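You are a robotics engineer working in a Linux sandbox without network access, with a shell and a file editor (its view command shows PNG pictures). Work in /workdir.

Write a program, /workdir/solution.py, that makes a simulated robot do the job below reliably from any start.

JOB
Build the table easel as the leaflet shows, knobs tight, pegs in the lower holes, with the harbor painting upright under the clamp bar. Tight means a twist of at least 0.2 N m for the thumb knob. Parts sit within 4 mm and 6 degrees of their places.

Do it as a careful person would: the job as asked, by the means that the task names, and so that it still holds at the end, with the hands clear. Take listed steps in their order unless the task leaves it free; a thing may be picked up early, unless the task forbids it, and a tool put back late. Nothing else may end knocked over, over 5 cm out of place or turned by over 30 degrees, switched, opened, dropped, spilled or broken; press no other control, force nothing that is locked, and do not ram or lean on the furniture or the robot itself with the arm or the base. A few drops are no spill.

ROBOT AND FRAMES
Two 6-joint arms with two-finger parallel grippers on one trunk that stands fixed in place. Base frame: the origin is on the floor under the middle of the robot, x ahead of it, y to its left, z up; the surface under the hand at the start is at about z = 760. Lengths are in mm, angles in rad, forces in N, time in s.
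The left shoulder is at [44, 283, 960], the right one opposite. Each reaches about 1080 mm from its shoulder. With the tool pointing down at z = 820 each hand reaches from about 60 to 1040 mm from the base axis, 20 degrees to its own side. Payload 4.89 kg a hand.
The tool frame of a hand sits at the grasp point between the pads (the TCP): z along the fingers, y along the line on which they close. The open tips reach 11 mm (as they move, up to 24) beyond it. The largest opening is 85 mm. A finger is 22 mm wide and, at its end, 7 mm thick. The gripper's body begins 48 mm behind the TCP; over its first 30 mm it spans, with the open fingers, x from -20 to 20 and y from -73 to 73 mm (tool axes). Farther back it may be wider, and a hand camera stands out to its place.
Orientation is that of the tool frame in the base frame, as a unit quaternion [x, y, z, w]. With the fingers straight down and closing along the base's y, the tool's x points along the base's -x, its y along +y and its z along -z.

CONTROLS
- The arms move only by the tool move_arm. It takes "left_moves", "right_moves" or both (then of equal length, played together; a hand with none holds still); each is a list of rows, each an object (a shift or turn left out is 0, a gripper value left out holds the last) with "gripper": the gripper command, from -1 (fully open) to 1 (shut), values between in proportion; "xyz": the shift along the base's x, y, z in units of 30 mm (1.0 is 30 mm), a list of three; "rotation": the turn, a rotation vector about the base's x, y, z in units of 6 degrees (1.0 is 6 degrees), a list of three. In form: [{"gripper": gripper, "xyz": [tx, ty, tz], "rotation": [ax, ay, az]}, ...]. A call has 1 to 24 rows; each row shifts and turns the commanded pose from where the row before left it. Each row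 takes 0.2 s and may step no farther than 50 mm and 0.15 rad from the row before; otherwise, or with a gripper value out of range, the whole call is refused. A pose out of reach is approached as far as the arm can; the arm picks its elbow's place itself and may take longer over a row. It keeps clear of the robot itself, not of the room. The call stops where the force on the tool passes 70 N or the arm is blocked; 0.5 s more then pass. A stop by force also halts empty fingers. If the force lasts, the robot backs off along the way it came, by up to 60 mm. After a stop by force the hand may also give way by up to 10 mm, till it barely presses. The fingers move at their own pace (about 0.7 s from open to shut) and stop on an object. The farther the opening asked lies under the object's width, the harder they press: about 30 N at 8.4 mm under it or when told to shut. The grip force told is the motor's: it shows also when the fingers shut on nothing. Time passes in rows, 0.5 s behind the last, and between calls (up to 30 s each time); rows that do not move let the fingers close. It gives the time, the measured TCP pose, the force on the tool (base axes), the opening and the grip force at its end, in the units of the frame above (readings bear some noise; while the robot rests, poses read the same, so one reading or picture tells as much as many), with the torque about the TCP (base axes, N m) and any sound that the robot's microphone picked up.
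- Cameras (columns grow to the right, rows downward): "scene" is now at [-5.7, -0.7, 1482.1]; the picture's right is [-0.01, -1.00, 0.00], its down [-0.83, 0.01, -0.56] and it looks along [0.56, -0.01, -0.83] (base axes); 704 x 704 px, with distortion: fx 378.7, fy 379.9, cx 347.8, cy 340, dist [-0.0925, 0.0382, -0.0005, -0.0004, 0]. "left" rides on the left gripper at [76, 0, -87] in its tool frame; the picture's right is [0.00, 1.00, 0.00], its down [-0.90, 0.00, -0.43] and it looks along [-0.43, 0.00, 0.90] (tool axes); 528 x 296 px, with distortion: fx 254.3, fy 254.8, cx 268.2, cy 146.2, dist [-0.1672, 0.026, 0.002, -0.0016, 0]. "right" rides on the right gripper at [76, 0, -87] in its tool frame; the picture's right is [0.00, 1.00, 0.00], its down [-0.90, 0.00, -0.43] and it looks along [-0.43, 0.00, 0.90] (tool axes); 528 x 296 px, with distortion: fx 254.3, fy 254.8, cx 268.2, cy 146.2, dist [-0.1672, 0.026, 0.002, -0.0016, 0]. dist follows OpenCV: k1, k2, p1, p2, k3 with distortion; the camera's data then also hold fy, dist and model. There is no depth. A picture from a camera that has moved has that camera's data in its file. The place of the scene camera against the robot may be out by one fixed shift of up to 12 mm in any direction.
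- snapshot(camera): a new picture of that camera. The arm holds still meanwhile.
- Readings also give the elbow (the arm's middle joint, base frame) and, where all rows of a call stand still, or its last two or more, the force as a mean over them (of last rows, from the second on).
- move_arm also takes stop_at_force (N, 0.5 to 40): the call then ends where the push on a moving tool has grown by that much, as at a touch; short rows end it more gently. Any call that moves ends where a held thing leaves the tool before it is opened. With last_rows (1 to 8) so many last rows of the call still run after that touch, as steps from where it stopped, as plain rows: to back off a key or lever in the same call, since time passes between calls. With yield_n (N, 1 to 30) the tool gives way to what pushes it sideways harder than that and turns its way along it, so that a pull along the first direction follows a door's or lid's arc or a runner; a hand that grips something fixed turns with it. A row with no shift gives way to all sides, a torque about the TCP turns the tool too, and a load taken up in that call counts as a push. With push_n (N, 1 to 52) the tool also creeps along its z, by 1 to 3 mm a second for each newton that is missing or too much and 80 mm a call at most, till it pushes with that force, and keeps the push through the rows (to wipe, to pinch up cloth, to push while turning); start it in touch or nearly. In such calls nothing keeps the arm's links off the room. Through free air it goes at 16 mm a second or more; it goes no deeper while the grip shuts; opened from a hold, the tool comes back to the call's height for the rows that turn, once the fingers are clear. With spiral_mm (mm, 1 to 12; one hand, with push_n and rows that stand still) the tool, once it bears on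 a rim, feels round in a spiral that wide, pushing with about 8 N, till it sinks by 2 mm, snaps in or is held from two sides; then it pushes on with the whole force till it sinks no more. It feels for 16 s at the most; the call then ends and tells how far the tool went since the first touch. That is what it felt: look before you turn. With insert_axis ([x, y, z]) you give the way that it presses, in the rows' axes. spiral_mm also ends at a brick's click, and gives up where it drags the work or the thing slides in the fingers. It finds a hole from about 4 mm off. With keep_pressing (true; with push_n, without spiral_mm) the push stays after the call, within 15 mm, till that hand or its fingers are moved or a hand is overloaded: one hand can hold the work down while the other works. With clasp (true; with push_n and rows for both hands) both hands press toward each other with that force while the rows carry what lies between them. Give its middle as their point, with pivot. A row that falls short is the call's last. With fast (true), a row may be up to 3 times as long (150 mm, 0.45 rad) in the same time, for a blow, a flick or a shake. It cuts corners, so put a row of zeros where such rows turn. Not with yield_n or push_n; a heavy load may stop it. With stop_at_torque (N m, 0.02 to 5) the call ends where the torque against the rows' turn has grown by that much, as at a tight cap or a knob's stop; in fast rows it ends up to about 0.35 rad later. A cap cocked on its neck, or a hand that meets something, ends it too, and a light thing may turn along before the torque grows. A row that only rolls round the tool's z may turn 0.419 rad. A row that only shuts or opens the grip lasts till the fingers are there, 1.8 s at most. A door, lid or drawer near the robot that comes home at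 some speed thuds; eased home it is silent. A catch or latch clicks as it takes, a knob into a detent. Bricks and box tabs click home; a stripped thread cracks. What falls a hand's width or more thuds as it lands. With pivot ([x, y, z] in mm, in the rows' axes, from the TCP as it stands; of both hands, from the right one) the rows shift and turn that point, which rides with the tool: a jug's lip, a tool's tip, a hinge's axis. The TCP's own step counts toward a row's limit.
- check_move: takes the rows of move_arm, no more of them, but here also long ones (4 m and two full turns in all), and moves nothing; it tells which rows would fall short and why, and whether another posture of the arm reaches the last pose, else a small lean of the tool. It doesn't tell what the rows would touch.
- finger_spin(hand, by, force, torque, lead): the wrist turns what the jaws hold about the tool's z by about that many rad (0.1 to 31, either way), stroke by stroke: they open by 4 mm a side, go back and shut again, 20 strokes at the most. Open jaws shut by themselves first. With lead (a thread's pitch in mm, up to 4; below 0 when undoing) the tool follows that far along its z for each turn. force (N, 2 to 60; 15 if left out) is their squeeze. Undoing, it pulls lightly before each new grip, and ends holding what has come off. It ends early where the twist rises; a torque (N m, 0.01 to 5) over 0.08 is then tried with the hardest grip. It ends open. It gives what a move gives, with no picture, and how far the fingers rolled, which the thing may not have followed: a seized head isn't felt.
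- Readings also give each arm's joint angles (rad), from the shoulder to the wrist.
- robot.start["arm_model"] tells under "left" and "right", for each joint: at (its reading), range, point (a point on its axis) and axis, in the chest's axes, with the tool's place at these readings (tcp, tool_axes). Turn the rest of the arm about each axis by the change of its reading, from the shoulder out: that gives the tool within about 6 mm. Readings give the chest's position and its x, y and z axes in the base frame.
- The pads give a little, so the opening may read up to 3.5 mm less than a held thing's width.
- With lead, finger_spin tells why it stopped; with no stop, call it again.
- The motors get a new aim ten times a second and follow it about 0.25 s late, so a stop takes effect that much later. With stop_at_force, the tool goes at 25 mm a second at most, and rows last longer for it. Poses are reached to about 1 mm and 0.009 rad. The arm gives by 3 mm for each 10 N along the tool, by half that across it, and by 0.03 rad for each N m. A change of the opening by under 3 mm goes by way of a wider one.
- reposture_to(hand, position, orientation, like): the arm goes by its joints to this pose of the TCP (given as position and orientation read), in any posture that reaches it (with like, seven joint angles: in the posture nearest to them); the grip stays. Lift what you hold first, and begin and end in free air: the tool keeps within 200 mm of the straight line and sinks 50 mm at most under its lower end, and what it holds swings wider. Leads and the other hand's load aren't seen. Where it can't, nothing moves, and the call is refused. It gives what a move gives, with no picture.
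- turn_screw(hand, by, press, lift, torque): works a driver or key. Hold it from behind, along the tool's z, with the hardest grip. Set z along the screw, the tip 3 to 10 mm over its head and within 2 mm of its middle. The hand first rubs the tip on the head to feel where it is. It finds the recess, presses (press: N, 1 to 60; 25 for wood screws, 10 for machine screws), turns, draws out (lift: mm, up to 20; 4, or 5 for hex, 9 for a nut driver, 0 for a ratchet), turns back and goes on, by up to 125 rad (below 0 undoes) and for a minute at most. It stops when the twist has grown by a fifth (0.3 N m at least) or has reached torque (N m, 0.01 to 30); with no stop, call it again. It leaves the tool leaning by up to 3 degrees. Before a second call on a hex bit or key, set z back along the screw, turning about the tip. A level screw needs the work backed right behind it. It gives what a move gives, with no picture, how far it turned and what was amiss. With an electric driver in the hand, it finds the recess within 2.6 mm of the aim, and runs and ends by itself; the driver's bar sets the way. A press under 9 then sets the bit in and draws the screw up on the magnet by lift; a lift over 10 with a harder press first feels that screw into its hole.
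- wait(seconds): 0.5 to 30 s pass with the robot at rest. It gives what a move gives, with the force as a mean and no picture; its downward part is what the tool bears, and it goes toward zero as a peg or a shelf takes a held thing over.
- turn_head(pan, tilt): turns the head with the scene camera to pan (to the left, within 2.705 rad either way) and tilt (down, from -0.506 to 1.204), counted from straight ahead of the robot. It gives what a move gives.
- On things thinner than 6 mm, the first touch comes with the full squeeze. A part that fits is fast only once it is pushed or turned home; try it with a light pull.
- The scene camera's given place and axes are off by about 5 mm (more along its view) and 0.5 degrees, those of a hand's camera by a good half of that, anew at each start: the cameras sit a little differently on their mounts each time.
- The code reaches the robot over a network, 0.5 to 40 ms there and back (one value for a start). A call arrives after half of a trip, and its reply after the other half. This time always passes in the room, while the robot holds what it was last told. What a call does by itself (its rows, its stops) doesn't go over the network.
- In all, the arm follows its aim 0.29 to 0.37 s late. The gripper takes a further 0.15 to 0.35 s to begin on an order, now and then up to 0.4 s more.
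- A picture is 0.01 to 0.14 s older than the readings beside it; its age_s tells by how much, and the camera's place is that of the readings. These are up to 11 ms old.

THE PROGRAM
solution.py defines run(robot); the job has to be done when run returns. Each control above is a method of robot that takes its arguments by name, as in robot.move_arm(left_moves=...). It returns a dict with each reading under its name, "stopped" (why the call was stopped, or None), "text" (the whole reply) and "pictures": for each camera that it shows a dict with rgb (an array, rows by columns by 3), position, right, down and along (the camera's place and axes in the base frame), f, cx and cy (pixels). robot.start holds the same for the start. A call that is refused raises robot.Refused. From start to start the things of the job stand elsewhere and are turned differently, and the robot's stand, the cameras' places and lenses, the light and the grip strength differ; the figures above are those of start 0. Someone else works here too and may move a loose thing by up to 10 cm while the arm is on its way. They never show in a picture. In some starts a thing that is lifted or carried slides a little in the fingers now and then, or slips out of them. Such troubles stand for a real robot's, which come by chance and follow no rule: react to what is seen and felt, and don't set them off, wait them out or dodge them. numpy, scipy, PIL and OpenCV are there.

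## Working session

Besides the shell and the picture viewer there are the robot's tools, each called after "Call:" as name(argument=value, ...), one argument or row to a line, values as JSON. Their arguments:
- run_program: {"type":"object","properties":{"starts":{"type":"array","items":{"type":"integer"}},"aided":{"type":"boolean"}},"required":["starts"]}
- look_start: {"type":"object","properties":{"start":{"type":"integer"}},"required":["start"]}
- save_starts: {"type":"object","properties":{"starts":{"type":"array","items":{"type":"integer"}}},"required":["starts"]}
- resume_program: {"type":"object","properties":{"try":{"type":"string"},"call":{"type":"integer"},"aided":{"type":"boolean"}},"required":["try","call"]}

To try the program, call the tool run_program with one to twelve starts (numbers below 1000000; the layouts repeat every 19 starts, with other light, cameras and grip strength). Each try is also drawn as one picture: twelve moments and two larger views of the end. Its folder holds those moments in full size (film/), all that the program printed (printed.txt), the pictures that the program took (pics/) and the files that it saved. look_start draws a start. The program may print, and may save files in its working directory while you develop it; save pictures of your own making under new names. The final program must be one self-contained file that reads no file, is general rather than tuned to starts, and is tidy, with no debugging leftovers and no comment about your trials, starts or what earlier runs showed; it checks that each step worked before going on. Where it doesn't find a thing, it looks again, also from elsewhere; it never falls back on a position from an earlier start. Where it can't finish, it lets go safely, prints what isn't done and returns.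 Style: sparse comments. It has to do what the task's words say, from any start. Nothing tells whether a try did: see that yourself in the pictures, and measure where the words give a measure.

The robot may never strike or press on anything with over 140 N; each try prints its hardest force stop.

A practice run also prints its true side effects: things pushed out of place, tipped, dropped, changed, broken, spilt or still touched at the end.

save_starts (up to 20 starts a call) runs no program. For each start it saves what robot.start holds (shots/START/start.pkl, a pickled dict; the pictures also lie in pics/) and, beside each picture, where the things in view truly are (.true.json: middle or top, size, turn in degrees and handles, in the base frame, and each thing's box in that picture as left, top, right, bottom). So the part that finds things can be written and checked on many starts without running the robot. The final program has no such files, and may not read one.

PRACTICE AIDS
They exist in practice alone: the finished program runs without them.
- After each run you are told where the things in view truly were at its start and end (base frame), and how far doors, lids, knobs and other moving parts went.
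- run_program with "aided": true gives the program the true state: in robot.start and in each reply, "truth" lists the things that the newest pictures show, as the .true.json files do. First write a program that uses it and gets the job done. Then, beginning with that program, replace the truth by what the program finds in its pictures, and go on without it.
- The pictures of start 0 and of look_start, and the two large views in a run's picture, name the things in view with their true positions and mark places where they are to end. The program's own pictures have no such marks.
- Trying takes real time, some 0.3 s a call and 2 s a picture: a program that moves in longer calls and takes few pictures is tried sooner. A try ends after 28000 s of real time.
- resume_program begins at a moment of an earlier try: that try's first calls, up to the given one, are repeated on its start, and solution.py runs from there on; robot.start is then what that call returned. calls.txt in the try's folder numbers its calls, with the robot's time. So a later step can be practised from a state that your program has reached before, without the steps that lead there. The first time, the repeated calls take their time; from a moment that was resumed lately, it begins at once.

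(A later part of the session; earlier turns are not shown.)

```bash
cd /workdir && cat dev/p9_job.py
```

```text
# ---------------------------------------------------------------- joining parts

STANDOFF, HOVER, TIGHT, ATTEMPTS = 42.0, 9.0, 0.35, 5
ON_TABLE, MOUNTED, WATCHED = (4, 4, 0.8, 0.1, 0.1, 2), (2, 2, 1.5, 0.3, 0.3, 0.4), (0.6, 0.6, 0.6, 0.1, 0.1, 0.15)


class Joint:
    """Where a part goes. mouth() is a frame at the place of first contact, with z along the way out."""

    def __init__(self, part, owner, guides, mouth, depth, seat=np.eye(4), span=40.0, push=8.0, play=0.4):
        self.part, self.owner, self.guides, self.mouth = part, owner, guides, mouth
        self.seat, self.depth, self.span, self.push, self.play = seat, depth, span, push, play

    def at(self, height):
        """The part's pose at this height over its seat."""
        return self.mouth() @ pose((0, 0, height - self.depth)) @ self.seat

    def path(self):
        return [self.at(h) for h in np.linspace(self.depth + STANDOFF, 0, 3 + int(self.depth / 40))]

    def offset(self):
        return self.mouth()[:3, :3].T @ (self.part.T[:3, 3] - self.at(0)[:3, 3])

    def height(self):
        return self.offset()[2]

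    def tilt(self):
        return min(gap(self.part.T @ S, self.at(0))[1] for S in self.part.shape.symmetries)

    def near(self):
        return np.hypot(*self.offset()[:2]) < 15 and self.height() < self.depth + STANDOFF + 15

    def engaged(self):
        return np.hypot(*self.offset()[:2]) < 4.0 and self.height() < self.depth - 1 and self.tilt() < 9

    def home(self):
        return self.engaged() and abs(self.height()) < 2.6 and abs(self.offset()[0]) < 3.0

    def pivot(self, guide):
        """A frame with the guide's axes at the mouth."""
        return pose(apply(inv(guide.T), self.mouth()[:3, 3]))

    def focus(self):
        return self.mouth()[:3, 3] + 30 * Z * (self.part.shape is PAINTING)

    def side(self):
        """The direction from which the joint is best seen."""
        return self.mouth()[:3, :3] @ (-Y if self.part.shape is PAINTING else Z)

    def look(self, cell, arm, parts):
        return cell.look(arm, parts, self.focus(), 170 + self.span / 2, self.span, 2, self.side())


def measure(cell, joint):
    """Takes the exact place of what the part is to be joined to."""
    for _ in range(3):
        arm = cell.free_arm(joint.part.middle)
        arm.other.park()
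        views = joint.look(cell, arm, joint.guides)
        base_seen = cell.track(cell.base, views, ON_TABLE)
        if all([base_seen if guide is cell.base else cell.track(guide, views, MOUNTED, joint.pivot(guide))
                for guide in joint.guides]):
            return
        cell.inspect(cell.base)
    raise Trouble(f"the place for the {joint.part.name} is not to be seen")


def bring(cell, joint, arm):
    """Carries the part to a stand over its place, and brings the other hand's camera there to watch."""
    part, watcher = joint.part, arm.other
    watcher.park()
    choice = way_to_set(cell, part, arm, arm.grasp, joint.path())
    if choice is None:
        raise Trouble(f"the {part.name} cannot be brought to its place with this grasp")
    arm.grip = arm.grip @ inv(choice.symmetry)
    part.T = arm.tool @ arm.grip
    tools = [T @ inv(arm.grip) for T in joint.path()]
    arm.travel(tools[0])
    swept = sum((arm.solid_at(T) + arm.load().at(T) for T in tools + [backed(tools[-1], 60)]), Boxes())
    near = joint.at(joint.depth + HOVER)
    here, part.T = part.T, near
    spots = cell.viewpoints(watcher, joint.guides + [part], joint.focus(), 170 + joint.span / 2, joint.span,
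                            [(near @ inv(arm.grip) @ MOUNT)[:3, 3]], swept, arm.solid_at(near @ inv(arm.grip)), joint.side())
    part.T = here
    watcher.open_to(85)
    watcher.travel_to_any(spots)


def align(cell, joint, arm):
    """Comes nearer as both cameras confirm the part and its place; tells whether the place is still there."""
    planned = None
    for _ in range(6):
        if planned is None or max(gap(planned, arm.grip)) > 4:
            bring(cell, joint, arm)
            planned = arm.grip
        else:
            arm.settle(joint.at(joint.depth + HOVER) @ inv(arm.grip), joint.mouth()[:3, 3], 0.8)
        views, before = cell.snap(arm, arm.other), joint.offset()
        check_grip(arm, views)
        fits = [Fit(guide, guide.T, views, WATCHED, (6, 3, 2.5), joint.pivot(guide)) for guide in joint.guides]
        for guide, fit in zip(joint.guides, fits):
            log("still", guide.name, fit, guide.T)
            if fit.good:
                guide.move(fit.T)
        if not any(fit.good for fit in fits) and Fit(cell.base, cell.base.T, views, MOUNTED, (4, 2.5)).refuted:
            return False
        surprise = np.linalg.norm(joint.offset() - before)
        log("align", surprise, joint.offset() - joint.depth * Z, joint.tilt())
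        if joint.height() < joint.depth + 2 * HOVER and surprise < 1.2:
            break
    return True


def trials(joint, arm, pitch):
    """Holds the part just over its mouth: first at the middle, then at spots on two rings around that."""
    mouth = joint.mouth()
    for ring, count in ((0, 1), (1, 6), (2, 10)):
        for k in range(count):
            aside = mouth[:3, :3] @ turn(Z, 360 * k / count) @ X * ring * pitch
            arm.settle(shifted(joint.at(joint.depth + 2.5), aside) @ inv(arm.grip), mouth[:3, 3], 0.45)
            yield mouth[:3, 2]
            arm.slide(mouth[:3, 2] * (joint.depth + 2.5 - joint.height()), 2.0)


def enter(joint, arm):
    """Feels the part into the mouth of its place; tells whether it went in."""
    way = min(joint.depth, 7.0)
    for out in trials(joint, arm, 1.0):
        stopped = arm.slide(-out * (joint.height() - joint.depth + way), 0.8, stop_at_force=3.0)
        log("enter", stopped and "stopped", joint.offset() - joint.depth * Z, arm.read("contact_force"), arm.read("ft_torque"))
        if joint.height() < joint.depth - way + 2.5:
            return True
    return False


def catch_thread(joint, arm):
    """Turns the knob on the end of its stud till a light pull no longer lifts it; tells whether it has caught."""
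    arm.other.park()
    for out in trials(joint, arm, 1.4):
        met = arm.slide(-out * (joint.height() - 1), 0.7, stop_at_force=2.0)
        log("touch", met and "stopped", joint.offset(), arm.read("contact_force"))
        if met:
            axis, start = pose(joint.part.middle), arm.aim
            degrees = min(110.0, np.degrees(arm.joints[5] - arm.chain.limits[5, 0]) - 10)
            arm.play([axis @ pose(rotation=turn(out, -angle)) @ inv(axis) @ start
                      for angle in np.linspace(0, degrees, 15)[1:]], push_n=4.0)
            arm.aim, before = arm.tool, joint.height()
            arm.slide(5 * out, 0.7, stop_at_force=3.0)
            log("pull", before, joint.offset(), arm.read("contact_force"), arm.read("ft_torque"))
            if joint.height() < before + 2:
                return True
    return False


def drive(joint, arm):
    """Slides the part home, giving way to the side where it binds; tells whether it was felt to arrive."""
    out = joint.mouth()[:3, 2]
    for push in joint.push * np.linspace(1, 2, 5):
        stopped = joint.height() > 8 and arm.slide(-out * (joint.height() - 6), 3.0, stop_at_force=push)
        stopped = stopped or arm.slide(-out * (joint.height() + 8), 0.9, stop_at_force=push)
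        log("home", stopped and "stopped", joint.offset(), arm.read("contact_force"), arm.read("ft_torque"))
        if not stopped or joint.height() < 3:
            return bool(stopped)
        force = arm.read("contact_force")
        arm.slide(2 * out + np.clip(0.35 * (force - out * (force @ out)), -1.5, 1.5))
    return False


def screw(cell, joint, arm):
    """Turns the knob down its stud; tells whether the twist rose to tight at the bottom."""
    seat, arm.held = arm.tool[2, 3] - joint.height(), None
    arm.open_to(arm.width + RELEASE)
    arm.settle(pose(vec(*joint.part.middle[:2], arm.tool[2, 3]), axes(arm.tool[:3, 1], -Z)))
    for _ in range(4):
        reply = cell.call("finger_spin", hand=arm.name, by=20.0, torque=TIGHT, lead=1.0)
        log("spin", reply["stopped"], reply["text"].split("fingers rolled")[-1][:9].strip(), arm.tool[:3, 3], arm.tool[2, 3] - seat)
        arm.aim = arm.tool
        if reply["stopped"]:
            break
    tight = "twist" in (reply["stopped"] or "") and arm.tool[2, 3] < seat + 4
    joint.part.T = joint.at(0)
    arm.slide(40 * Z)
    return tight


def finish(cell, joint, arm):
    """Takes a part that has begun to enter the rest of the way and lets go; tells whether it was felt to be home."""
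    if joint.part.shape is KNOB:
        return screw(cell, joint, arm)
    felt = drive(joint, arm)
    cell.snap(arm.other)
    let_go(arm)
    return felt


def attach(cell, joint, arm):
    aligned = align(cell, joint, arm)
    checkpoint(cell, "aligned " + joint.part.name)
    if aligned and (catch_thread if joint.part.shape is KNOB else enter)(joint, arm):
        return finish(cell, joint, arm)
    arm.other.park()
    arm.glide(joint.path()[0] @ inv(arm.grip), 8.0)
    raise Trouble(f"the {joint.part.name} did not go in" if aligned else "the easel has moved")


def follow_up(cell, joint):
    """Takes hold again of a part that stopped short of its seat, and finishes it."""
    part = joint.part
    taking = plan_direct(cell, part, [part.T, joint.at(0)])
    if taking is None:
        raise Trouble(f"the {part.name} is stuck out of reach")
    part.T = part.T @ taking.symmetry
    return take(cell, taking.arm, part, taking.grasp) and finish(cell, joint, taking.arm)


def seated(cell, joint, felt):
    """Looks whether the part is in its place; it counts as lost if it is not on the way there either."""
    part, views = joint.part, cell.snap(*cell.arms.values())
    about, spread = inv(joint.at(0)) @ joint.mouth(), (1.0 + joint.play, 1.5, 3, *[joint.play] * 3)
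    for again in (False, True):
        if again:
            arm = cell.free_arm(part.middle)
            arm.other.park()
            views = joint.look(cell, arm, [part]) if part.shape in (POST, PAINTING) else cell.look(
                arm, [part], part.middle, 170 + joint.span / 2, 2 * joint.span)
            cell.track(cell.base, views, ON_TABLE)
        fit = max((Fit(part, joint.at(height), views, spread, (8, 4, 2.5), about)
                   for height in np.arange(0, joint.depth, 5)), key=lambda fit: fit.merit)
        log("seat", part.name, fit, joint.at(0))
        if fit.good or (again and felt and not fit.refuted):
            part.lost = False
            part.move(fit.T if fit.good else joint.at(0))
            log("result", joint.offset(), joint.tilt())
            if joint.home():
                return True
    part.lost = part.lost or not fit.good
    return False


def attempt_joint(cell, joint):
    """One attempt at the joint, from wherever the part now is; tells whether it is done."""
    part = joint.part
    if part.lost and part.shape is not KNOB and joint.near() and seated(cell, joint, False):
        return True
    if cell.holder(part) is None and not part.lost and joint.engaged():
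        felt = follow_up(cell, joint)
    else:
        measure(cell, joint)
        felt = attach(cell, joint, fetch(cell, part, joint.path()))
    return seated(cell, joint, felt) and (felt or part.shape is not KNOB)


def mount(cell, joint):
    part = joint.part
    for attempt in range(ATTEMPTS):
        try:
            if attempt:
                free_hands(cell, keep=part if attempt % 2 or part is cell.painting else None)
            if attempt_joint(cell, joint):
                part.placed = True
                joint.owner.carried.append(part)
                return
        except Trouble as trouble:
            print(f"Trying again: {trouble}.")
    raise Trouble(f"the {part.name} is not in its place")


def face_front(cell):
    """Turns the base, by the rail that is screwed to it, till its front can be worked on."""
    base, home = cell.base, apply(cell.leaflet.T, (0, -165, 0))
    rotations = [turn(Z, yaw) @ cell.leaflet.T[:3, :3] for yaw in (0, -10, 10)]
    for _ in range(ATTEMPTS):
        if angle_of(base.T[:3, :3].T @ rotations[0]) < 25 and np.linalg.norm(base.middle - home) < 90:
            return
        try:
            places = list(itertools.islice(free_places(cell, base, rotations, home, 8), 12))
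            if not places:
                return
            set_down(cell, fetch(cell, base, [shifted(places[0], 45 * Z), places[0]]), places)
        except Trouble as trouble:
            print(f"Trying again: {trouble}.")
            free_hands(cell)
        cell.inspect(base)


def along_posts(cell, height):
    """A frame midway between the posts, this far from their lower ends."""
    left, right = sorted(cell.posts, key=lambda post: apply(inv(cell.rail.T), post.middle)[0])
    ends = [apply(post.T, height * Z) for post in (left, right)]
    z = unit(left.T[:3, 2] + right.T[:3, 2])
    return pose(np.mean(ends, 0), axes(np.cross(z, ends[1] - ends[0]), z))


def peg_hole(cell, post):
    front = -post.T[:3, 1] * np.sign(post.T[:3, 1] @ cell.rail.T[:3, 1])
    return pose(apply(post.T, PEG_HOLE * Z) + 7 * front, axes(post.T[:3, 2], front))


def joints(cell):
    """The leaflet's steps in their order."""
    base, rail, posts = cell.base, cell.rail, cell.posts

    def on(part, frame):
        return lambda: part.T @ frame

    def tops():
        return along_posts(cell, POST_LENGTH)

    def shelf():
        return along_posts(cell, PAINTING_AT) @ pose((0, -8.5, 0), turn(X, 15)) @ pose(8 * Z)

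    steps = [Joint(rail, base, [base], on(base, pose(STUD_HEIGHT * Z)), STUD_HEIGHT, span=125)]
    studs = sorted((vec(side * STUD_X, 0, STUD_HEIGHT) for side in (1, -1)), key=lambda stud: -abs(apply(base.T, stud)[1]))
    knobs = sorted(cell.knobs, key=lambda knob: np.linalg.norm(knob.middle - apply(base.T, studs[0])))
    for knob, stud in zip(knobs, studs):
        steps.append(Joint(knob, rail, [base], on(base, pose(stud)), STUD_HEIGHT - FLANGE, span=60))
    for post, side in zip(posts, (1, -1)):
        steps.append(Joint(post, rail, [rail], on(rail, MOUTH @ pose(side * POST_X * X)), SOCKET_DEPTH, push=12))
    for peg, post in zip(cell.pegs, posts):
        steps.append(Joint(peg, post, [post], functools.partial(peg_hole, cell, post), 24, pose(24 * Z, turn(X, -90)), push=4, play=2))
    return steps + [
        Joint(cell.ledge, rail, posts, tops, POST_LENGTH - LEDGE_AT, span=70, push=6, play=1.5),
        Joint(cell.painting, rail, posts, shelf, 8, pose(rotation=turn(X, -15)) @ pose(51 * Z, turn(X, 90)), 90, 2.5, 2),
        Joint(cell.clamp, rail, posts, tops, POST_LENGTH - CLAMP_AT, span=70, push=4, play=1.5),
        Joint(cell.top, rail, posts, tops, TOP_DEPTH, span=70, push=10, play=1.5)]


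def review(cell, steps):
    """A last look at the whole easel from both sides; a part that is plainly not in its place is not done."""
    views = []
    for arm in cell.arms.values():
        arm.other.park()
        views += cell.look(arm, [joint.part for joint in steps], cell.ledge.middle, 300, 200, 1, -cell.rail.T[:3, 1])
    cell.track(cell.base, views, ON_TABLE)
    for joint in steps:
        fit = Fit(joint.part, joint.part.T, views, MOUNTED, (4, 2.5))
        log("review", joint.part.name, fit, joint.part.T)
        joint.part.placed = fit.length < 100 or fit.support > 0.6 * fit.proof
    cell.painting.placed &= not upside_down(cell.painting.T, views)


def withdraw(cell):
    for step in (functools.partial(free_hands, cell), *(arm.park for arm in cell.arms.values())):
        try:
            step()
        except Trouble as trouble:
            print(f"While withdrawing: {trouble}.")


def run(robot):
    cell = Cell(robot)
    try:
        if not restore(cell):
            cell.survey()
        steps = joints(cell)
        for joint in steps:
            if not joint.part.placed:
                checkpoint(cell, joint.part.name)
                if joint.part is cell.posts[0]:
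                    face_front(cell)
                mount(cell, joint)
        checkpoint(cell, "end")
        review(cell, steps)
    except Trouble as trouble:
        print(f"Giving up: {trouble}.")
    withdraw(cell)
    missing = [part.name for part in cell.parts[1:] if not part.placed]
    print("Not in place: " + ", ".join(missing) + "." if missing else "The easel is built.")
```

```bash
cd /workdir && cat dev/p7_cell.py
```

```text
# ---------------------------------------------------------------- what is known of the table

# Survey targets (ahead of the leaflet's foot, to the hand's side) with the camera's heading, lean and distance.
SURVEY = [(-150, 130, 0, 10, 340), (-150, 400, 0, 10, 340), (-190, 440, -90, 25, 290), (-200, 480, 0, 55, 260),
          (-190, 440, 90, 35, 270), (-220, 130, 55, 35, 300)]
RESTING = (3, 3, 2, 3, 3, 3)


class Part:
    def __init__(self, name, shape, T=None):
        self.name, self.shape, self.T = name, shape, T
        self.carried, self.failures, self.placed, self.lost = [], [], False, False

    @property
    def middle(self):
        return apply(self.T, self.shape.middle)

    def family(self):
        return [self] + [member for part in self.carried for member in part.family()]

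    def solid(self):
        return sum((part.shape.solid.at(part.T) for part in self.family()), Boxes())

    def points_near(self, focus, radius):
        shape = self.shape
        points = apply(self.T, shape.points + 0.8 * (shape.first + shape.second))
        distances = np.linalg.norm(points - focus, axis=1)
        points = points[distances <= max(radius, np.sort(distances)[30])]
        return points[np.linspace(0, len(points) - 1, 45).astype(int)]

    def move(self, T):
        """Sets the pose, and takes along what is mounted on the part."""
        change = T @ inv(self.T)
        for part in self.family():
            part.T = rigid(change @ part.T)


def level(T, shape, height):
    """The pose of a shape that lies flat at this height, with its front toward the robot."""
    yaw = (heading(T[:3, 0]) + 180) % 180 - 180
    return pose(vec(*apply(T, shape.middle)[:2], height), turn(Z, yaw))


class Cell:
    def __init__(self, robot):
        self.robot, self.reading = robot, robot.start
        self.arms = {name: Arm(self, name) for name in ("left", "right")}
        self.leaflet, self.boards, self.fixtures = Part("leaflet", LEAFLET), [], Boxes()
        self.unknown = box((380, 1500), (-1000, 1000), (TABLE, TABLE + 70))
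        self.base, self.rail, self.ledge = Part("base", BASE), Part("socket rail", RAIL), Part("ledge", LEDGE)
        self.clamp, self.top = Part("clamp bar", CLAMP), Part("top rail", TOP)
        self.painting = Part("painting", PAINTING)
        self.posts, self.pegs, self.knobs = ([Part(name, shape) for _ in range(2)] for name, shape in (
            ("post", POST), ("peg", PEG), ("knob", KNOB)))
        self.parts = [self.base, self.rail, self.ledge, *self.posts, self.top, self.clamp, self.painting,
                      *self.pegs, *self.knobs]

    def call(self, name, **arguments):
        try:
            reply = getattr(self.robot, name)(**arguments)
        except self.robot.Refused as refusal:
            for arm in self.arms.values():
                arm.aim = arm.tool
            raise Trouble(f"{name} was refused ({refusal})") from refusal
        if "left_position" in reply:
            self.reading = reply
        for arm in self.arms.values():
            if arm.held:
                arm.held.move(arm.tool @ arm.grip)
        return reply

    def obstacles(self, without=(), table=True):
        things = self.unknown + self.fixtures
        if table:
            things += box((380, 1500), (-1000, 1000), (TABLE - 100, TABLE))
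        if self.leaflet.T is not None:
            surroundings = (box((-900, 900), (55, 700), (0, 28)) + box((-900, 900), (190, 700), (0, 400))
                            + box((830, 1000), (-900, 700), (-300, 900)))
            things += (LEAFLET.solid.grown(4) + surroundings).at(self.leaflet.T)
        return sum((part.shape.solid.at(part.T) for part in self.known(without)), things)

    def known(self, without=()):
        left_out = [member for part in self.parts if part.lost or part in without for member in part.family()]
        return [part for part in self.parts if part.T is not None and part not in left_out]

    def things(self):
        return {part: part.shape.opaque.at(part.T) for part in self.known() + [self.leaflet]}

    def snap(self, *arms):
        self.call("wait", seconds=0.5)
        views = []
        for arm in self.arms.values():
            arm.confirm_hold()
        for arm in arms:
            picture = self.call("snapshot", camera=arm.name)["pictures"][arm.name]
            blockers = (pads(arm.width) + linkage(arm.width)).at(arm.tool).grown(1.2) + arm.other.solid().grown(2)
            views.append(View(picture, arm.camera, blockers, self.things()))
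        return views

    def find_leaflet(self):
        for pan, tilt in ((0.0, 0.8), (0.3, 0.7), (-0.3, 0.7)):
            self.call("turn_head", pan=pan, tilt=tilt)
            view = View(self.call("snapshot", camera="scene")["pictures"]["scene"], Camera(), Boxes(), {})
            learn_cloth([view])
            self.leaflet.T = find_leaflet(view)
            if self.leaflet.T is not None:
                return view
        raise Trouble("the leaflet that marks the workplace was not found")

    def sweep(self, arm, swing=0):
        """Pictures of this arm's half of the table."""
        views = []
        for ahead, aside, yaw, tilt, distance in SURVEY:
            target = apply(self.leaflet.T, (-aside * arm.side, ahead + swing, 0))
            if arm.travel_to_any([looking_at(target, swing - yaw * arm.side, tilt, distance)]):
                views += self.snap(arm)
        arm.park()
        return views

    def table(self):
        x, y = self.leaflet.T[:2, 3]
        return (x - 430, x + 130), (y - 760, y + 760)

    def survey(self):
        for arm in self.arms.values():
            arm.open_to(85)
            arm.park()
        scene, views = self.find_leaflet(), []
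        for arm in self.arms.values():
            own = []
            for swing in (0, 25, -25):
                own += self.sweep(arm, swing)
                learn_cloth(own)
                if calibrate(own):
                    break
            views += own
        self.leaflet.T = Fit(self.leaflet, self.leaflet.T, views + [scene], (15, 15, 1, 1, 0.5, 2), (14, 8, 4)).T
        found, swings = {}, [30, -30]
        for part in self.parts + [Part("board", BOARD) for _ in range(2)]:
            while True:
                for view in views:
                    view.things.update(found)
                fit = search(part, views, *self.table())
                log("search", part.name, fit and vec(fit.support, fit.weakest, *apply(fit.T, part.shape.middle)))
                if fit or not swings:
                    break
                swing = swings.pop()
                views += [view for arm in self.arms.values() for view in self.sweep(arm, swing)]
            if fit:
                part.T = level(fit.T, BOARD, TABLE) if part.shape is BOARD else fit.T
                found[part] = part.shape.opaque.at(part.T)
            elif part.shape is not BOARD:
                raise Trouble(f"the {part.name} was not found")
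        for board in (part for part in found if part.shape is BOARD):
            with_rack = np.linalg.norm(board.middle - self.painting.middle) < 200
            self.fixtures += (BOARD.solid + (KNOB_BOARD_RESTS if with_rack else POST_BOARD_RESTS)).at(board.T)
            self.boards.append(board.T)
        self.unknown = Boxes()

    def viewpoints(self, arm, parts, focus, distance, radius, unlike=(), avoid=Boxes(), hidden=Boxes(), normal=Z):
        """Tool poses for pictures of the parts near the focus, best first, from other sides than the eyes given."""
        groups = [part.points_near(focus, radius) for part in parts]
        points, firsts = np.vstack(groups), np.cumsum([0] + [len(group) for group in groups[:-1]])
        things, hiding = arm.surroundings() + avoid.grown(14), sum(self.things().values(), arm.other.solid() + hidden)
        goals, counts, angles, efforts = [], [], [], []
        for yaw, tilt, farther in itertools.product(range(-180, 180, 20), (15, 35, 52, 68), (1.0, 1.3, 1.7)):
            goal = looking_at(focus, yaw, tilt, distance * farther)
            q = arm.chain.solve(goal)
            if arm.chain.margin(q) < 0.15 or arm.clearance(goal, things, 85, q) < 18:
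                continue
            camera = goal @ MOUNT
            local = apply(inv(camera), points)
            seen = (np.abs(local[:, :2]) < local[:, 2:] * (1.1, 0.56)).all(1)
            seen &= ~(hiding + (pads(85) + linkage(85)).at(goal)).hides(camera[:3, 3], points)
            goals.append(goal)
            counts.append(np.add.reduceat(seen.astype(float), firsts))
            angles.append(min([angle_between(focus - eye, camera[:3, 2]) for eye in unlike] + [55]) / 55)
            efforts.append(np.abs(q - arm.joints).sum() / 25 + 0.6 * (farther - 1) + 0.1 * (tilt > 60)
                           + 0.15 * (abs(yaw) > 110 and tilt > 20) + ramp(angle_between(-camera[:3, 2], normal), 58, 100))
        if not goals:
            return []
        shares = (np.array(counts) / np.maximum(np.max(counts, 0), 1)).mean(1)
        return [goals[i] for i in np.argsort(efforts - shares * (0.6 + np.array(angles)))]

    def look(self, arm, parts, focus, distance, radius, count=2, normal=Z):
        views = []
        if arm.width < 80:
            arm.open_to(85)
        for _ in range(count):
            eyes = [view.eye for view in views]
            if arm.travel_to_any(self.viewpoints(arm, parts, focus, distance, radius, eyes, normal=normal)):
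                views += self.snap(arm)
        return views

    def track(self, part, views, spread=RESTING, about=None):
        """Follows a small shift of the part; tells whether it is still about where it was."""
        fit = Fit(part, part.T, views, spread, (10, 5, 2.5), about)
        log("track", part.name, fit, part.T)
        if fit.good:
            part.move(fit.T)
        return fit.good

    def holder(self, part):
        return next((arm for arm in self.arms.values() if arm.held is part), None)

    def free_arm(self, point):
        return max((arm for arm in self.arms.values() if not arm.held), key=lambda arm: arm.side * point[1])

    def examine(self, part):
        """Takes a close look at a loose part; tells whether it is about where it was thought to be."""
        size, arm = part.shape.size, self.free_arm(part.middle)
        part.lost = False
        arm.other.park()
        views = self.look(arm, [part], part.middle, 165 + size / 5, size, 3 if part.shape is KNOB else 2)
        fit = Fit(part, part.T, views, RESTING, (10, 5, 2.5))
        log("track", part.name, fit, part.T)
        if views and not part.carried:
            rival = identify(part, [part.T], views)
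            log("rival", part.name, rival, part.T, fit.merit, rival.merit)
            if rival.good and (not fit.good or rival.merit > 1.08 * fit.merit + 10):
                fit = rival
        part.lost = not fit.good
        if fit.good:
            part.move(fit.T @ HALF_TURN if part is self.painting and upside_down(fit.T, views) else fit.T)
        return fit.good

    def candidates(self, part, views, x, y):
        """The best fit of the part over this stretch of the table, then the next best."""
        for _ in range(2):
            fits = [search(part, views, x, y, lifts) for lifts in ((2, 14), (BASE_HEIGHT, BASE_HEIGHT + FLANGE))]
            if part.shape.size > 60:
                fits.append(search_by_edges(part, views[-12:], box(x, y, (TABLE - 3, TABLE + 320))))
            [log("refind", part.name, fit, part.T, fit and fit.merit) for fit in fits]
            fit = max((fit for fit in fits if fit and fit.length > 90), key=lambda fit: fit.merit, default=None)
            if fit is None:
                return
            yield fit
            decoy = Part("decoy", part.shape, fit.T)
            for view in views:
                view.things[decoy] = part.shape.solid.at(fit.T).grown(3)

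    def refind(self, part):
        """Looks for a part that has been moved or has fallen: first nearby, then all over the table."""
        for arm in self.arms.values():
            arm.park()
        part.lost, views, corners = True, [], part.solid().corners()
        place, low, high = vec(*part.middle[:2], TABLE + 15), corners.min(0) - 100, corners.max(0) + 100
        if high[2] > TABLE + 250 and part.carried:
            self.unknown = box((low[0], high[0]), (low[1], high[1]), (TABLE, high[2] - 100))
        for stage in range(3):
            part.move(lying(part.shape, place, part.shape.attitudes[0]))
            for arm in (arm for arm in self.arms.values() if not arm.held):
                arm.other.park()
                count = 4 if arm is self.free_arm(place) else 2
                views += self.sweep(arm, 30 * (stage - 1)) if stage else self.look(arm, [part], place, 320, 200, count)
            for fit in self.candidates(part, views, *(self.table() if stage else place[:2, None] + (-260, 260))):
                part.move(fit.T)
                self.unknown = Boxes()
                if self.examine(part):
                    return
        part.move(lying(part.shape, place, part.shape.attitudes[0]))
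        raise Trouble(f"the {part.name} is not to be found")

    def inspect(self, part):
        if part.lost or not self.examine(part):
            self.refind(part)
```

```bash
cd /workdir && cat dev/p8_grasp.py
```

```text
# ---------------------------------------------------------------- choosing grasps

NARROW, RELEASE, ENOUGH = 6.0, 8.0, 4.0
Choice = collections.namedtuple("Choice", "worth arm grasp symmetry")


def lowest(values):
    """The least of the slacks, or the first that is too small."""
    least = 9.0
    for value in values:
        least = min(least, value)
        if least < ENOUGH:
            break
    return least


def taking_slack(arm, T, grasp, things):
    tool = T @ grasp.T if grasp.scoop is None else shifted(T @ grasp.scoop, 1.5 * Z)
    width = grasp.width + grasp.opening
    stations = [(tool, width), (tool, grasp.width), (backed(tool, 25), width), (backed(tool, 60), 85),
                (shifted(tool, 50 * Z), grasp.width)]
    return lowest(arm.slack(T, things, w) for T, w in stations)


def setting_slack(arm, path, grasp, things):
    tools = [T @ grasp.T for T in path]
    stations = [(backed(tools[-1], d), grasp.width + RELEASE) for d in (0, 30, 60)]
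    return lowest(arm.slack(T, things, w) for T, w in stations + [(T, grasp.width) for T in tools[:-1]])


def best_symmetry(arm, part, grasp, slack, T):
    """The way round that suits the arm best, for a part that looks the same in several."""
    options = []
    for S in part.shape.symmetries:
        room = slack(S)
        if room >= ENOUGH:
            q = arm.chain.solve(T @ S @ (grasp.T if grasp.scoop is None else grasp.scoop))
            strain = 0.6 if q is None else 0.3 * abs(q[5]) + 2 * max(0.0, 0.6 - arm.chain.margin(q))
            options.append(Choice(room / 5 - strain - 0.005 * max(0.0, -arm.side * T[1, 3]), arm, grasp, S))
    return max(options, key=lambda choice: choice.worth, default=None)


def way_to_take(cell, part, arm, grasp):
    things = cell.obstacles(without=[part]) + arm.other.parked
    for opening, drawback in ((grasp.opening, 0.0), (NARROW, 2.0))[:2 if grasp.scoop is None else 1]:
        tried = grasp._replace(opening=opening)
        if hand_slack(grasp.T, part.shape.solid, grasp.width + opening) >= 2:
            choice = best_symmetry(arm, part, tried, lambda S: taking_slack(arm, part.T @ S, tried, things), part.T)
            if choice:
                failures = sum(hand is arm and np.less(gap(T, grasp.T), (15, 20)).all() for hand, T in part.failures)
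                return choice._replace(worth=choice.worth - drawback - failures)
    return None


def way_to_set(cell, part, arm, grasp, path):
    if part.shape is KNOB and grasp.T[2, 2] > -0.95:
        return None
    things = cell.obstacles(without=[part]) + arm.other.parked
    return best_symmetry(arm, part, grasp._replace(scoop=None),
                         lambda S: setting_slack(arm, [T @ S for T in path], grasp, things), path[-1])


def plan_direct(cell, part, path):
    """The best grasp with which one hand can both take the part and set it; else None."""
    best, best_worth = None, -np.inf
    for grasp, arm in itertools.product(part.shape.grasps, cell.arms.values()):
        if 3.4 - grasp.cost < best_worth:
            break
        taking = way_to_take(cell, part, arm, grasp)
        setting = taking and way_to_set(cell, part, arm, grasp, path)
        if setting and taking.worth + setting.worth - grasp.cost > best_worth:
            best, best_worth = taking, taking.worth + setting.worth - grasp.cost
    return best


def hands_slack(first, second):
    """The room between two hands on one part, while one comes and the other goes."""
    return lowest(hand_slack(backed(a.T, d), hand_solid(round(b.width)).at(b.T), a.width + RELEASE)
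                  for a, b in ((first, second), (second, first)) for d in (0, 25, 60))


def meeting_places(cell, part, giver, first, second):
    """Poses of the part in the air at which both arms can hold it, best first."""
    things, arms, options = cell.obstacles(without=[part]), (giver, giver.other), []
    random = np.random.default_rng(0)
    for rotation in Rotation.random(2500, random).as_matrix():
        T = lying(part.shape, apply(cell.leaflet.T, random.uniform([-380, -225, 100], [380, -110, 330])), rotation)
        tools = T @ first.T, T @ second.T
        if all(tool[2, 2] < 0.35 and tool[0, 2] > -0.5 for tool in tools):
            joints = [arm.chain.solve(tool) for arm, tool in zip(arms, tools)]
            margin = min(0.6, *(arm.chain.margin(q) for arm, q in zip(arms, joints)))
            if margin > 0.25:
                strain = (T[2, 3] - TABLE) / 600 + gap(T, part.T)[0] / 1500 + 0.05 * sum(abs(q[5]) for q in joints)
                options.append((margin - strain, T, joints))
    places = []
    for _, T, joints in sorted(options, key=lambda option: -option[0]):
        if len(places) < 4 and part.shape.solid.at(T).distance(things) > 30:
            links = [sum(arm.links(q), Boxes()).grown(18) for arm, q in zip(arms, joints)]
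            if lowest(arm.slack(backed(T @ grasp.T, d), things.grown(18) + other, 85) for d in (0, 70)
                      for arm, grasp, other in zip(arms, (first, second), links[::-1])) > 8:
                places.append(T)
    return places


def plan_handover(cell, part, path):
    """A grasp to take the part, one for the other hand that suits its place, and where the hands may meet."""
    pairs, grasps = [], part.shape.grasps
    for giver in cell.arms.values():
        if cell.holder(part):
            takings = [Choice(0.0, giver, giver.grasp, np.eye(4))] if giver.held else []
        else:
            takings = filter(None, (way_to_take(cell, part, giver, grasp) for grasp in grasps))
        settings = filter(None, (way_to_set(cell, part, giver.other, grasp, path) for grasp in grasps if grasp.scoop is None))
        for taking, setting in itertools.product(takings, settings):
            worth = taking.worth + setting.worth - taking.grasp.cost - setting.grasp.cost
            for S in part.shape.symmetries[::max(1, len(part.shape.symmetries) // 4)]:
                pairs.append((worth, taking, setting.grasp._replace(T=S @ setting.grasp.T)))
    pairs.sort(key=lambda pair: -pair[0])
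    roomy = ((worth + room / 5, taking, second) for worth, taking, second in pairs
             if (room := hands_slack(taking.grasp, second)) >= ENOUGH)
    for _, taking, second in sorted(itertools.islice(roomy, 30), key=lambda pair: -pair[0])[:10]:
        places = meeting_places(cell, part, taking.arm, taking.grasp, second)
        if places:
            return taking, second, places
    return None


def plan_relay(cell, part, path):
    """A grasp to take the part, and places to put it down from which a hand can finish; else None."""
    grasps, arms, here, things = part.shape.grasps, cell.arms.values(), part.T, cell.obstacles(without=[part])
    takings = filter(None, (way_to_take(cell, part, arm, grasp) for grasp in grasps for arm in arms))
    suited = [(arm, grasp) for arm in arms
              for grasp in itertools.islice((g for g in grasps if way_to_set(cell, part, arm, g, path)), 4)]
    for taking in sorted(takings, key=lambda choice: choice.grasp.cost - choice.worth)[:4]:
        rotations, places = resting_rotations(part.shape, inv(taking.grasp.T), 1), []
        for T in itertools.islice(free_places(cell, part, rotations[:3], vec(cell.base.middle[0], 0, TABLE), 16), 200):
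            part.T = T
            if (len(places) < 3 and setting_slack(taking.arm, [shifted(T, 45 * Z), T], taking.grasp, things) >= ENOUGH
                    and any(way_to_take(cell, part, arm, grasp) for arm, grasp in suited)):
                places.append(T)
            part.T = here
        if places:
            return taking, places
    return None


def free_places(cell, part, rotations, near, room):
    """Poses in which the part would lie free on the table, on a board or on the back of the base, nearest first."""
    table = pose(vec(*cell.leaflet.T[:2, 3], TABLE), turn(Z, heading(cell.leaflet.T[:3, 0])))
    surfaces = [(table, (-560, 560), (-300 if part is cell.base else -275, -15))]
    if part is not cell.base:
        surfaces.append((cell.base.T, (-130, 130), (20, 86)))
        surfaces += [(T @ pose(8 * Z), (-140, 140), (-117, 117)) for T in cell.boards]
    spots = [(spot, frame, x, y) for frame, x, y in surfaces for spot in apply(frame, level_grid(x, y, 0, 11.0).reshape(-1, 3))]
    things, solid = cell.obstacles(without=[part], table=False), part.solid().at(inv(part.T))
    for (spot, frame, x, y), rotation in itertools.product(sorted(spots, key=lambda s: np.linalg.norm(s[0] - near)), rotations):
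        T = lying(part.shape, spot, rotation)
        corners = solid.at(inv(frame) @ T).corners()
        low, high = corners.min(0), corners.max(0)
        if x[0] < low[0] and high[0] < x[1] and y[0] < low[1] and high[1] < y[1]:
            space = box((low[0] - room, high[0] + room), (low[1] - room, high[1] + room), (3, 70), frame)
            if space.distance(things, 1.0) > 0:
                yield shifted(T, -low[2] * Z)


def resting_rotations(shape, grip, attitudes=2):
    """The ways to lay a held part down, those first in which the hand comes most nearly from above."""
    options = []
    for attitude, yaw in itertools.product(shape.attitudes[:attitudes], range(0, 360, 45)):
        rotation = min((turn(Z, yaw) @ attitude @ S[:3, :3] for S in shape.symmetries), key=lambda R: R[2] @ grip[2, :3])
        tool = rotation @ grip[:3, :3].T
        options.append((tool[2, 2] + 0.2 * tool[0, 0], rotation))
    return [rotation for _, rotation in sorted(options, key=lambda option: option[0])[:6]]


# ---------------------------------------------------------------- taking and putting down

STEADY, SLID = (1.2, 0.4, 1.2, 0.4, 0.7, 0.4), (3, 0.6, 3, 0.7, 5, 0.7)


def check_grip(arm, views):
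    """Measures how the part lies in the hand."""
    part, pad = arm.held, inv(arm.grip) @ pose((0, 0, 15))
    starts = [np.eye(4)] + [small(np.r_[x, 0, z, 0, np.radians(tilt), 0]) for x, z, tilt in (
        (0, 6, 0), (6, 0, 0), (-6, 0, 0), (0, 0, 8), (0, 0, -8))]
    fit = Fit(part, part.T, views, STEADY, (6, 3, 2.5), pad)
    slid = max((Fit(part, part.T @ pad @ D @ inv(pad), views, SLID, (12, 6, 3, 2.5), pad) for D in starts),
               key=lambda fit: fit.merit)
    if slid.merit > fit.merit + 15 + 0.03 * fit.length:
        log("slid", fit.merit, slid.merit)
        fit = slid
    log("grip", part.name, fit, part.T)
    if fit.good:
        arm.grip = inv(arm.tool) @ fit.T
        part.move(fit.T)
        if part.shape is PAINTING and upside_down(part.T, views):
            arm.grip, part.T = arm.grip @ HALF_TURN, part.T @ HALF_TURN
            raise Trouble("the painting is held upside down")


def stays_put(cell, arm, part):
    """A last look before the fingers get near; tells whether the part is still there."""
    fit = Fit(part, part.T, cell.snap(arm), (0.7, 0.7, 0.4, 0.7, 0.7, 0.7), (6, 3, 2.5))
    log("last look", part.name, fit, part.T)
    if fit.good:
        part.move(fit.T)
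    return not fit.refuted


def pinch(arm, part, grasp):
    """Brings the fingers around the part and shuts them; tells whether they hold it as meant."""
    tool = part.T @ grasp.T
    arm.settle(backed(tool, 28))
    stopped = arm.slide(28 * tool[:3, 2], 2.5, stop_at_force=4.0)
    log("descent", stopped and "stopped", gap(arm.tool, tool))
    if gap(arm.tool, tool)[0] > 3.0:
        return False
    if stopped:
        arm.slide(-1.5 * tool[:3, 2])
    else:
        arm.settle(tool, within=0.7)
    width = arm.shut()
    log("shut", width, grasp.width, arm.read("contact_force"))
    if not max(0.8, grasp.width - 4.0) < width < grasp.width + 2.0:
        arm.open_to(max(width, grasp.width) + grasp.opening)
        return False
    arm.held, arm.held_width = part, width
    arm.grip = shifted(inv(grasp.T), apply(inv(arm.tool), tool[:3, 3]) * (1, 0, 1))
    return True


def scoop(arm, part, grasp):
    """Slips one finger under a thin thing's edge, pinches it and swings it up; tells whether it came along."""
    tool = part.T @ grasp.scoop
    inward = unit(tool[:3, 2] * (1, 1, 0))
    arm.settle(shifted(tool, 5 * Z - 10 * inward))
    stopped = arm.slide(-7.5 * Z, 0.5, stop_at_force=2.0)
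    log("scoop down", stopped and "stopped", arm.tool[:3, 3] - tool[:3, 3], arm.read("contact_force"))
    arm.slide(0.8 * Z)
    stopped = arm.slide(inward * (1.5 + (tool[:3, 3] - arm.tool[:3, 3]) @ inward), 1.0, stop_at_force=4.0)
    log("scoop in", stopped and "stopped", arm.tool[:3, 3] - tool[:3, 3], arm.read("contact_force"))
    arm.cell.snap(arm, arm.other)
    log("scoop shut", arm.shut(), arm.read("contact_force"))
    arm.slide(75 * Z + 18 * inward, 4.0)
    width = float(arm.read("width"))
    log("scoop up", width, arm.read("contact_force"))
    if width < 0.8:
        arm.open_to(SCOOP_OPENING)
        return False
    arm.held, arm.held_width, arm.grip = part, min(width, grasp.width), inv(grasp.T)
    return True


def take(cell, arm, part, grasp):
    """Takes a lying part; tells whether the hand has it."""
    meant = grasp.T if grasp.scoop is None else grasp.scoop
    arm.other.park()
    arm.open_to(85)
    arm.travel(backed(part.T @ meant, 60))
    if not stays_put(cell, arm, part):
        return False
    arm.open_to(grasp.width + grasp.opening)
    arm.glide(backed(part.T @ meant, 32))
    if stays_put(cell, arm, part) and (pinch if grasp.scoop is None else scoop)(arm, part, grasp):
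        return True
    arm.slide(-45 * arm.tool[:3, 2], 8.0)
    return False


def lift(arm, height=50.0):
    arm.slide(8 * Z, 3.0, stop_at_force=25.0)
    arm.slide((height - 8) * Z, 12.0)


def let_go(arm):
    arm.held = None
    arm.open_to(arm.width + RELEASE + 1)
    arm.slide(-20 * arm.tool[:3, 2], 4.0, stop_at_force=10.0)
    arm.slide(-40 * arm.tool[:3, 2], 15.0)


def hand_over(cell, giver, grasp, places):
    part, taker = giver.held, giver.other
    if not giver.travel_to_any([T @ inv(giver.grip) for T in places]):
        raise Trouble(f"the {part.name} cannot be handed over")
    for _ in range(3):
        views = cell.look(taker, [part], part.middle, 200, 80)
        check_grip(giver, views + cell.snap(giver))
        taker.travel(backed(part.T @ grasp.T, 75))
        check_grip(giver, views[-1:] + cell.snap(giver, taker))
        taker.open_to(grasp.width + RELEASE + 2)
        if pinch(taker, part, grasp._replace(opening=RELEASE)):
            let_go(giver)
            return taker
        taker.slide(-70 * taker.tool[:3, 2], 8.0)
    raise Trouble(f"the {part.name} could not be handed over")


def show_face(cell, arm):
    """Rolls over a painting that lay on its face, to see which way up it is held."""
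    part = arm.held
    if not arm.travel_to_any([shifted(arm.tool, up * Z) @ pose(rotation=turn(Z, roll))
                              for up in (40, 130) for roll in (180, 150, 210, 125)]):
        raise Trouble("the painting cannot be turned over")
    check_grip(arm, cell.look(arm.other, [part], part.middle, 220, 80, 2, part.T[:3, 2]) + cell.snap(arm))
    arm.other.park()


def pick_up(cell, part, taking):
    part.T = part.T @ taking.symmetry
    face_down = part.shape is PAINTING and part.T[2, 2] < 0
    log("plan", part.name, taking.arm.name, taking.worth, taking.grasp.cost, taking.grasp.opening, taking.grasp.T)
    part.failures.append((taking.arm, taking.grasp.T))
    if not take(cell, taking.arm, part, taking.grasp):
        return False
    lift(taking.arm)
    part.failures.pop()
    checkpoint(cell, "lifted " + part.name)
    if face_down:
        show_face(cell, taking.arm)
    return True


def fetch(cell, part, path):
    """Gets the part into a hand with a grasp that suits the path to its place; gives that hand."""
    if arm := cell.holder(part):
        if way_to_set(cell, part, arm, arm.grasp, path):
            return arm
        if plan := plan_handover(cell, part, path):
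            arm.other.park()
            return hand_over(cell, arm, *plan[1:])
        free_hands(cell)
    for _ in range(6):
        cell.inspect(part)
        if taking := plan_direct(cell, part, path):
            if pick_up(cell, part, taking):
                return taking.arm
        elif plan := plan_handover(cell, part, path):
            taking, second, places = plan
            if pick_up(cell, part, taking):
                return hand_over(cell, taking.arm, second, places)
        elif plan := plan_relay(cell, part, path):
            taking, places = plan
            if pick_up(cell, part, taking):
                set_down(cell, taking.arm, places)
        else:
            dislodge(cell, part)
    raise Trouble(f"the {part.name} could not be taken")


def set_down(cell, arm, places):
    """Puts the held part down at the first of the places that the hand can reach."""
    part, grasp = arm.held, arm.grasp
    things = cell.obstacles(without=[part])
    fingers = (pads(arm.width) + linkage(arm.width)).at(grasp.T)
    places = (shifted(T, max(0.0, TABLE + 4.5 - fingers.at(T).corners()[:, 2].min()) * Z) for T in places)
    suitable = (T for T in places if setting_slack(arm, [shifted(T, 45 * Z), T], grasp, things) >= ENOUGH)
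    if not arm.travel_to_any([shifted(T @ grasp.T, 45 * Z) for T in itertools.islice(suitable, 6)]):
        raise Trouble(f"there is no place to put the {part.name} down")
    arm.slide(-54 * Z, 2.0, stop_at_force=3.0 if part.shape is not BASE else 9.0)
    let_go(arm)


def free_hands(cell, keep=None):
    """Draws the hands back from where they were stopped, and puts down what they hold but the part to keep."""
    for arm in cell.arms.values():
        part = arm.held
        if part and part is not keep:
            set_down(cell, arm, free_places(cell, part, resting_rotations(part.shape, arm.grip), part.middle, 14))
        elif not part and arm.clearance(arm.tool, cell.obstacles()) < 16:
            arm.open_to(max(arm.width, arm.held_width + RELEASE))
            arm.slide(-60 * arm.tool[:3, 2], 4.0, stop_at_force=10.0)


# ---------------------------------------------------------------- parts that lie badly

NUDGE = 45.0


def takeable(cell, part):
    return any(way_to_take(cell, part, arm, grasp) for grasp in part.shape.grasps for arm in cell.arms.values())


def strokes(cell, part):
    """Hands, places for their shut fingers and the directions in which they can push the part from there."""
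    solid, things = part.solid(), cell.obstacles(without=[part])
    height = max(solid.corners()[:, 2].min() + 1.5, part.middle[2] - 6)
    leans = [np.eye(3)] + [turn(axis, lean) for lean in (20, 40) for axis in (X, -X, Y, -Y)]
    inward, ways = apply(cell.leaflet.T, (0, -170, 0))[0] - part.middle[0], []
    for way in (turn(Z, yaw) @ X for yaw in range(0, 360, 20)):
        overlap = max(0.0, *(-solid.at(pose(share * NUDGE * way + 2 * Z)).distance(things) for share in (0.2, 0.6, 1)))
        astray = abs(inward - NUDGE * way[0])
        if overlap < 12 and astray < max(120, abs(inward)):
            ways.append((overlap + astray / 15, way))
    for _, way in sorted(ways, key=lambda option: option[0]):
        for lean, aside, arm, side in itertools.product(leans, (0, 8, -8), cell.arms.values(), (1, -1)):
            tool = pose(part.middle + aside * np.cross(Z, way), lean @ axes(side * way, -Z))
            tool = shifted(tool, (height - pads(0).at(tool).corners()[:, 2].min()) * Z)
            while (room := hand_solid(0).at(tool).distance(solid)) < 3:
                tool = shifted(tool, (room - 4) * way)
            if lowest(arm.slack(backed(shifted(tool, share * NUDGE * way), back), things + arm.other.parked, 0)
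                      for share in (0, 0.5, 1.1) for back in (0, 40)) >= ENOUGH:
                yield arm, tool, way
                break


def nudge(part, arm, tool, way):
    arm.other.park()
    arm.open_to(0)
    arm.travel(backed(tool, 40))
    arm.settle(backed(tool, 15))
    if arm.slide(15 * tool[:3, 2], 1.5, stop_at_force=3.0):
        arm.slide(Z)
    stopped = arm.slide((NUDGE + 4) * way, 3.0, stop_at_force=6.0)
    log("nudge", part.name, stopped, arm.tool[:3, 3] - tool[:3, 3], arm.read("contact_force"))
    part.move(shifted(part.T, max(0.0, (arm.tool[:3, 3] - tool[:3, 3]) @ way - 4) * way))
    arm.slide(-3 * way)
    arm.slide(-40 * tool[:3, 2], 8.0)


def frees(cell, part, shift):
    here = part.T
    part.move(shifted(here, shift))
    free = takeable(cell, part)
    part.move(here)
    return free


def hindrance(cell, part):
    """A loose neighbour but for which the part could be taken; else None."""
    for other in cell.known([part, cell.base, cell.painting]):
        if other.solid().distance(part.solid(), 120) < 120:
            other.lost = True
            helps = takeable(cell, part)
            other.lost = False
            if helps:
                return other
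    return None


def dislodge(cell, part):
    """Changes the lie of a part that cannot be taken as it is, or moves a neighbour out of the way."""
    log("dislodge", part.name, part.T)
    options = list(strokes(cell, part))
    stroke = next((stroke for stroke in options if frees(cell, part, NUDGE * stroke[2])), None)
    if stroke is None and (other := hindrance(cell, part)):
        cell.inspect(other)
        if plan := plan_relay(cell, other, [other.T]):
            if pick_up(cell, other, plan[0]):
                set_down(cell, plan[0].arm, plan[1])
            return
    if not options:
        raise Trouble(f"the {part.name} cannot be grasped where it lies")
    nudge(part, *(stroke or options[0]))
```

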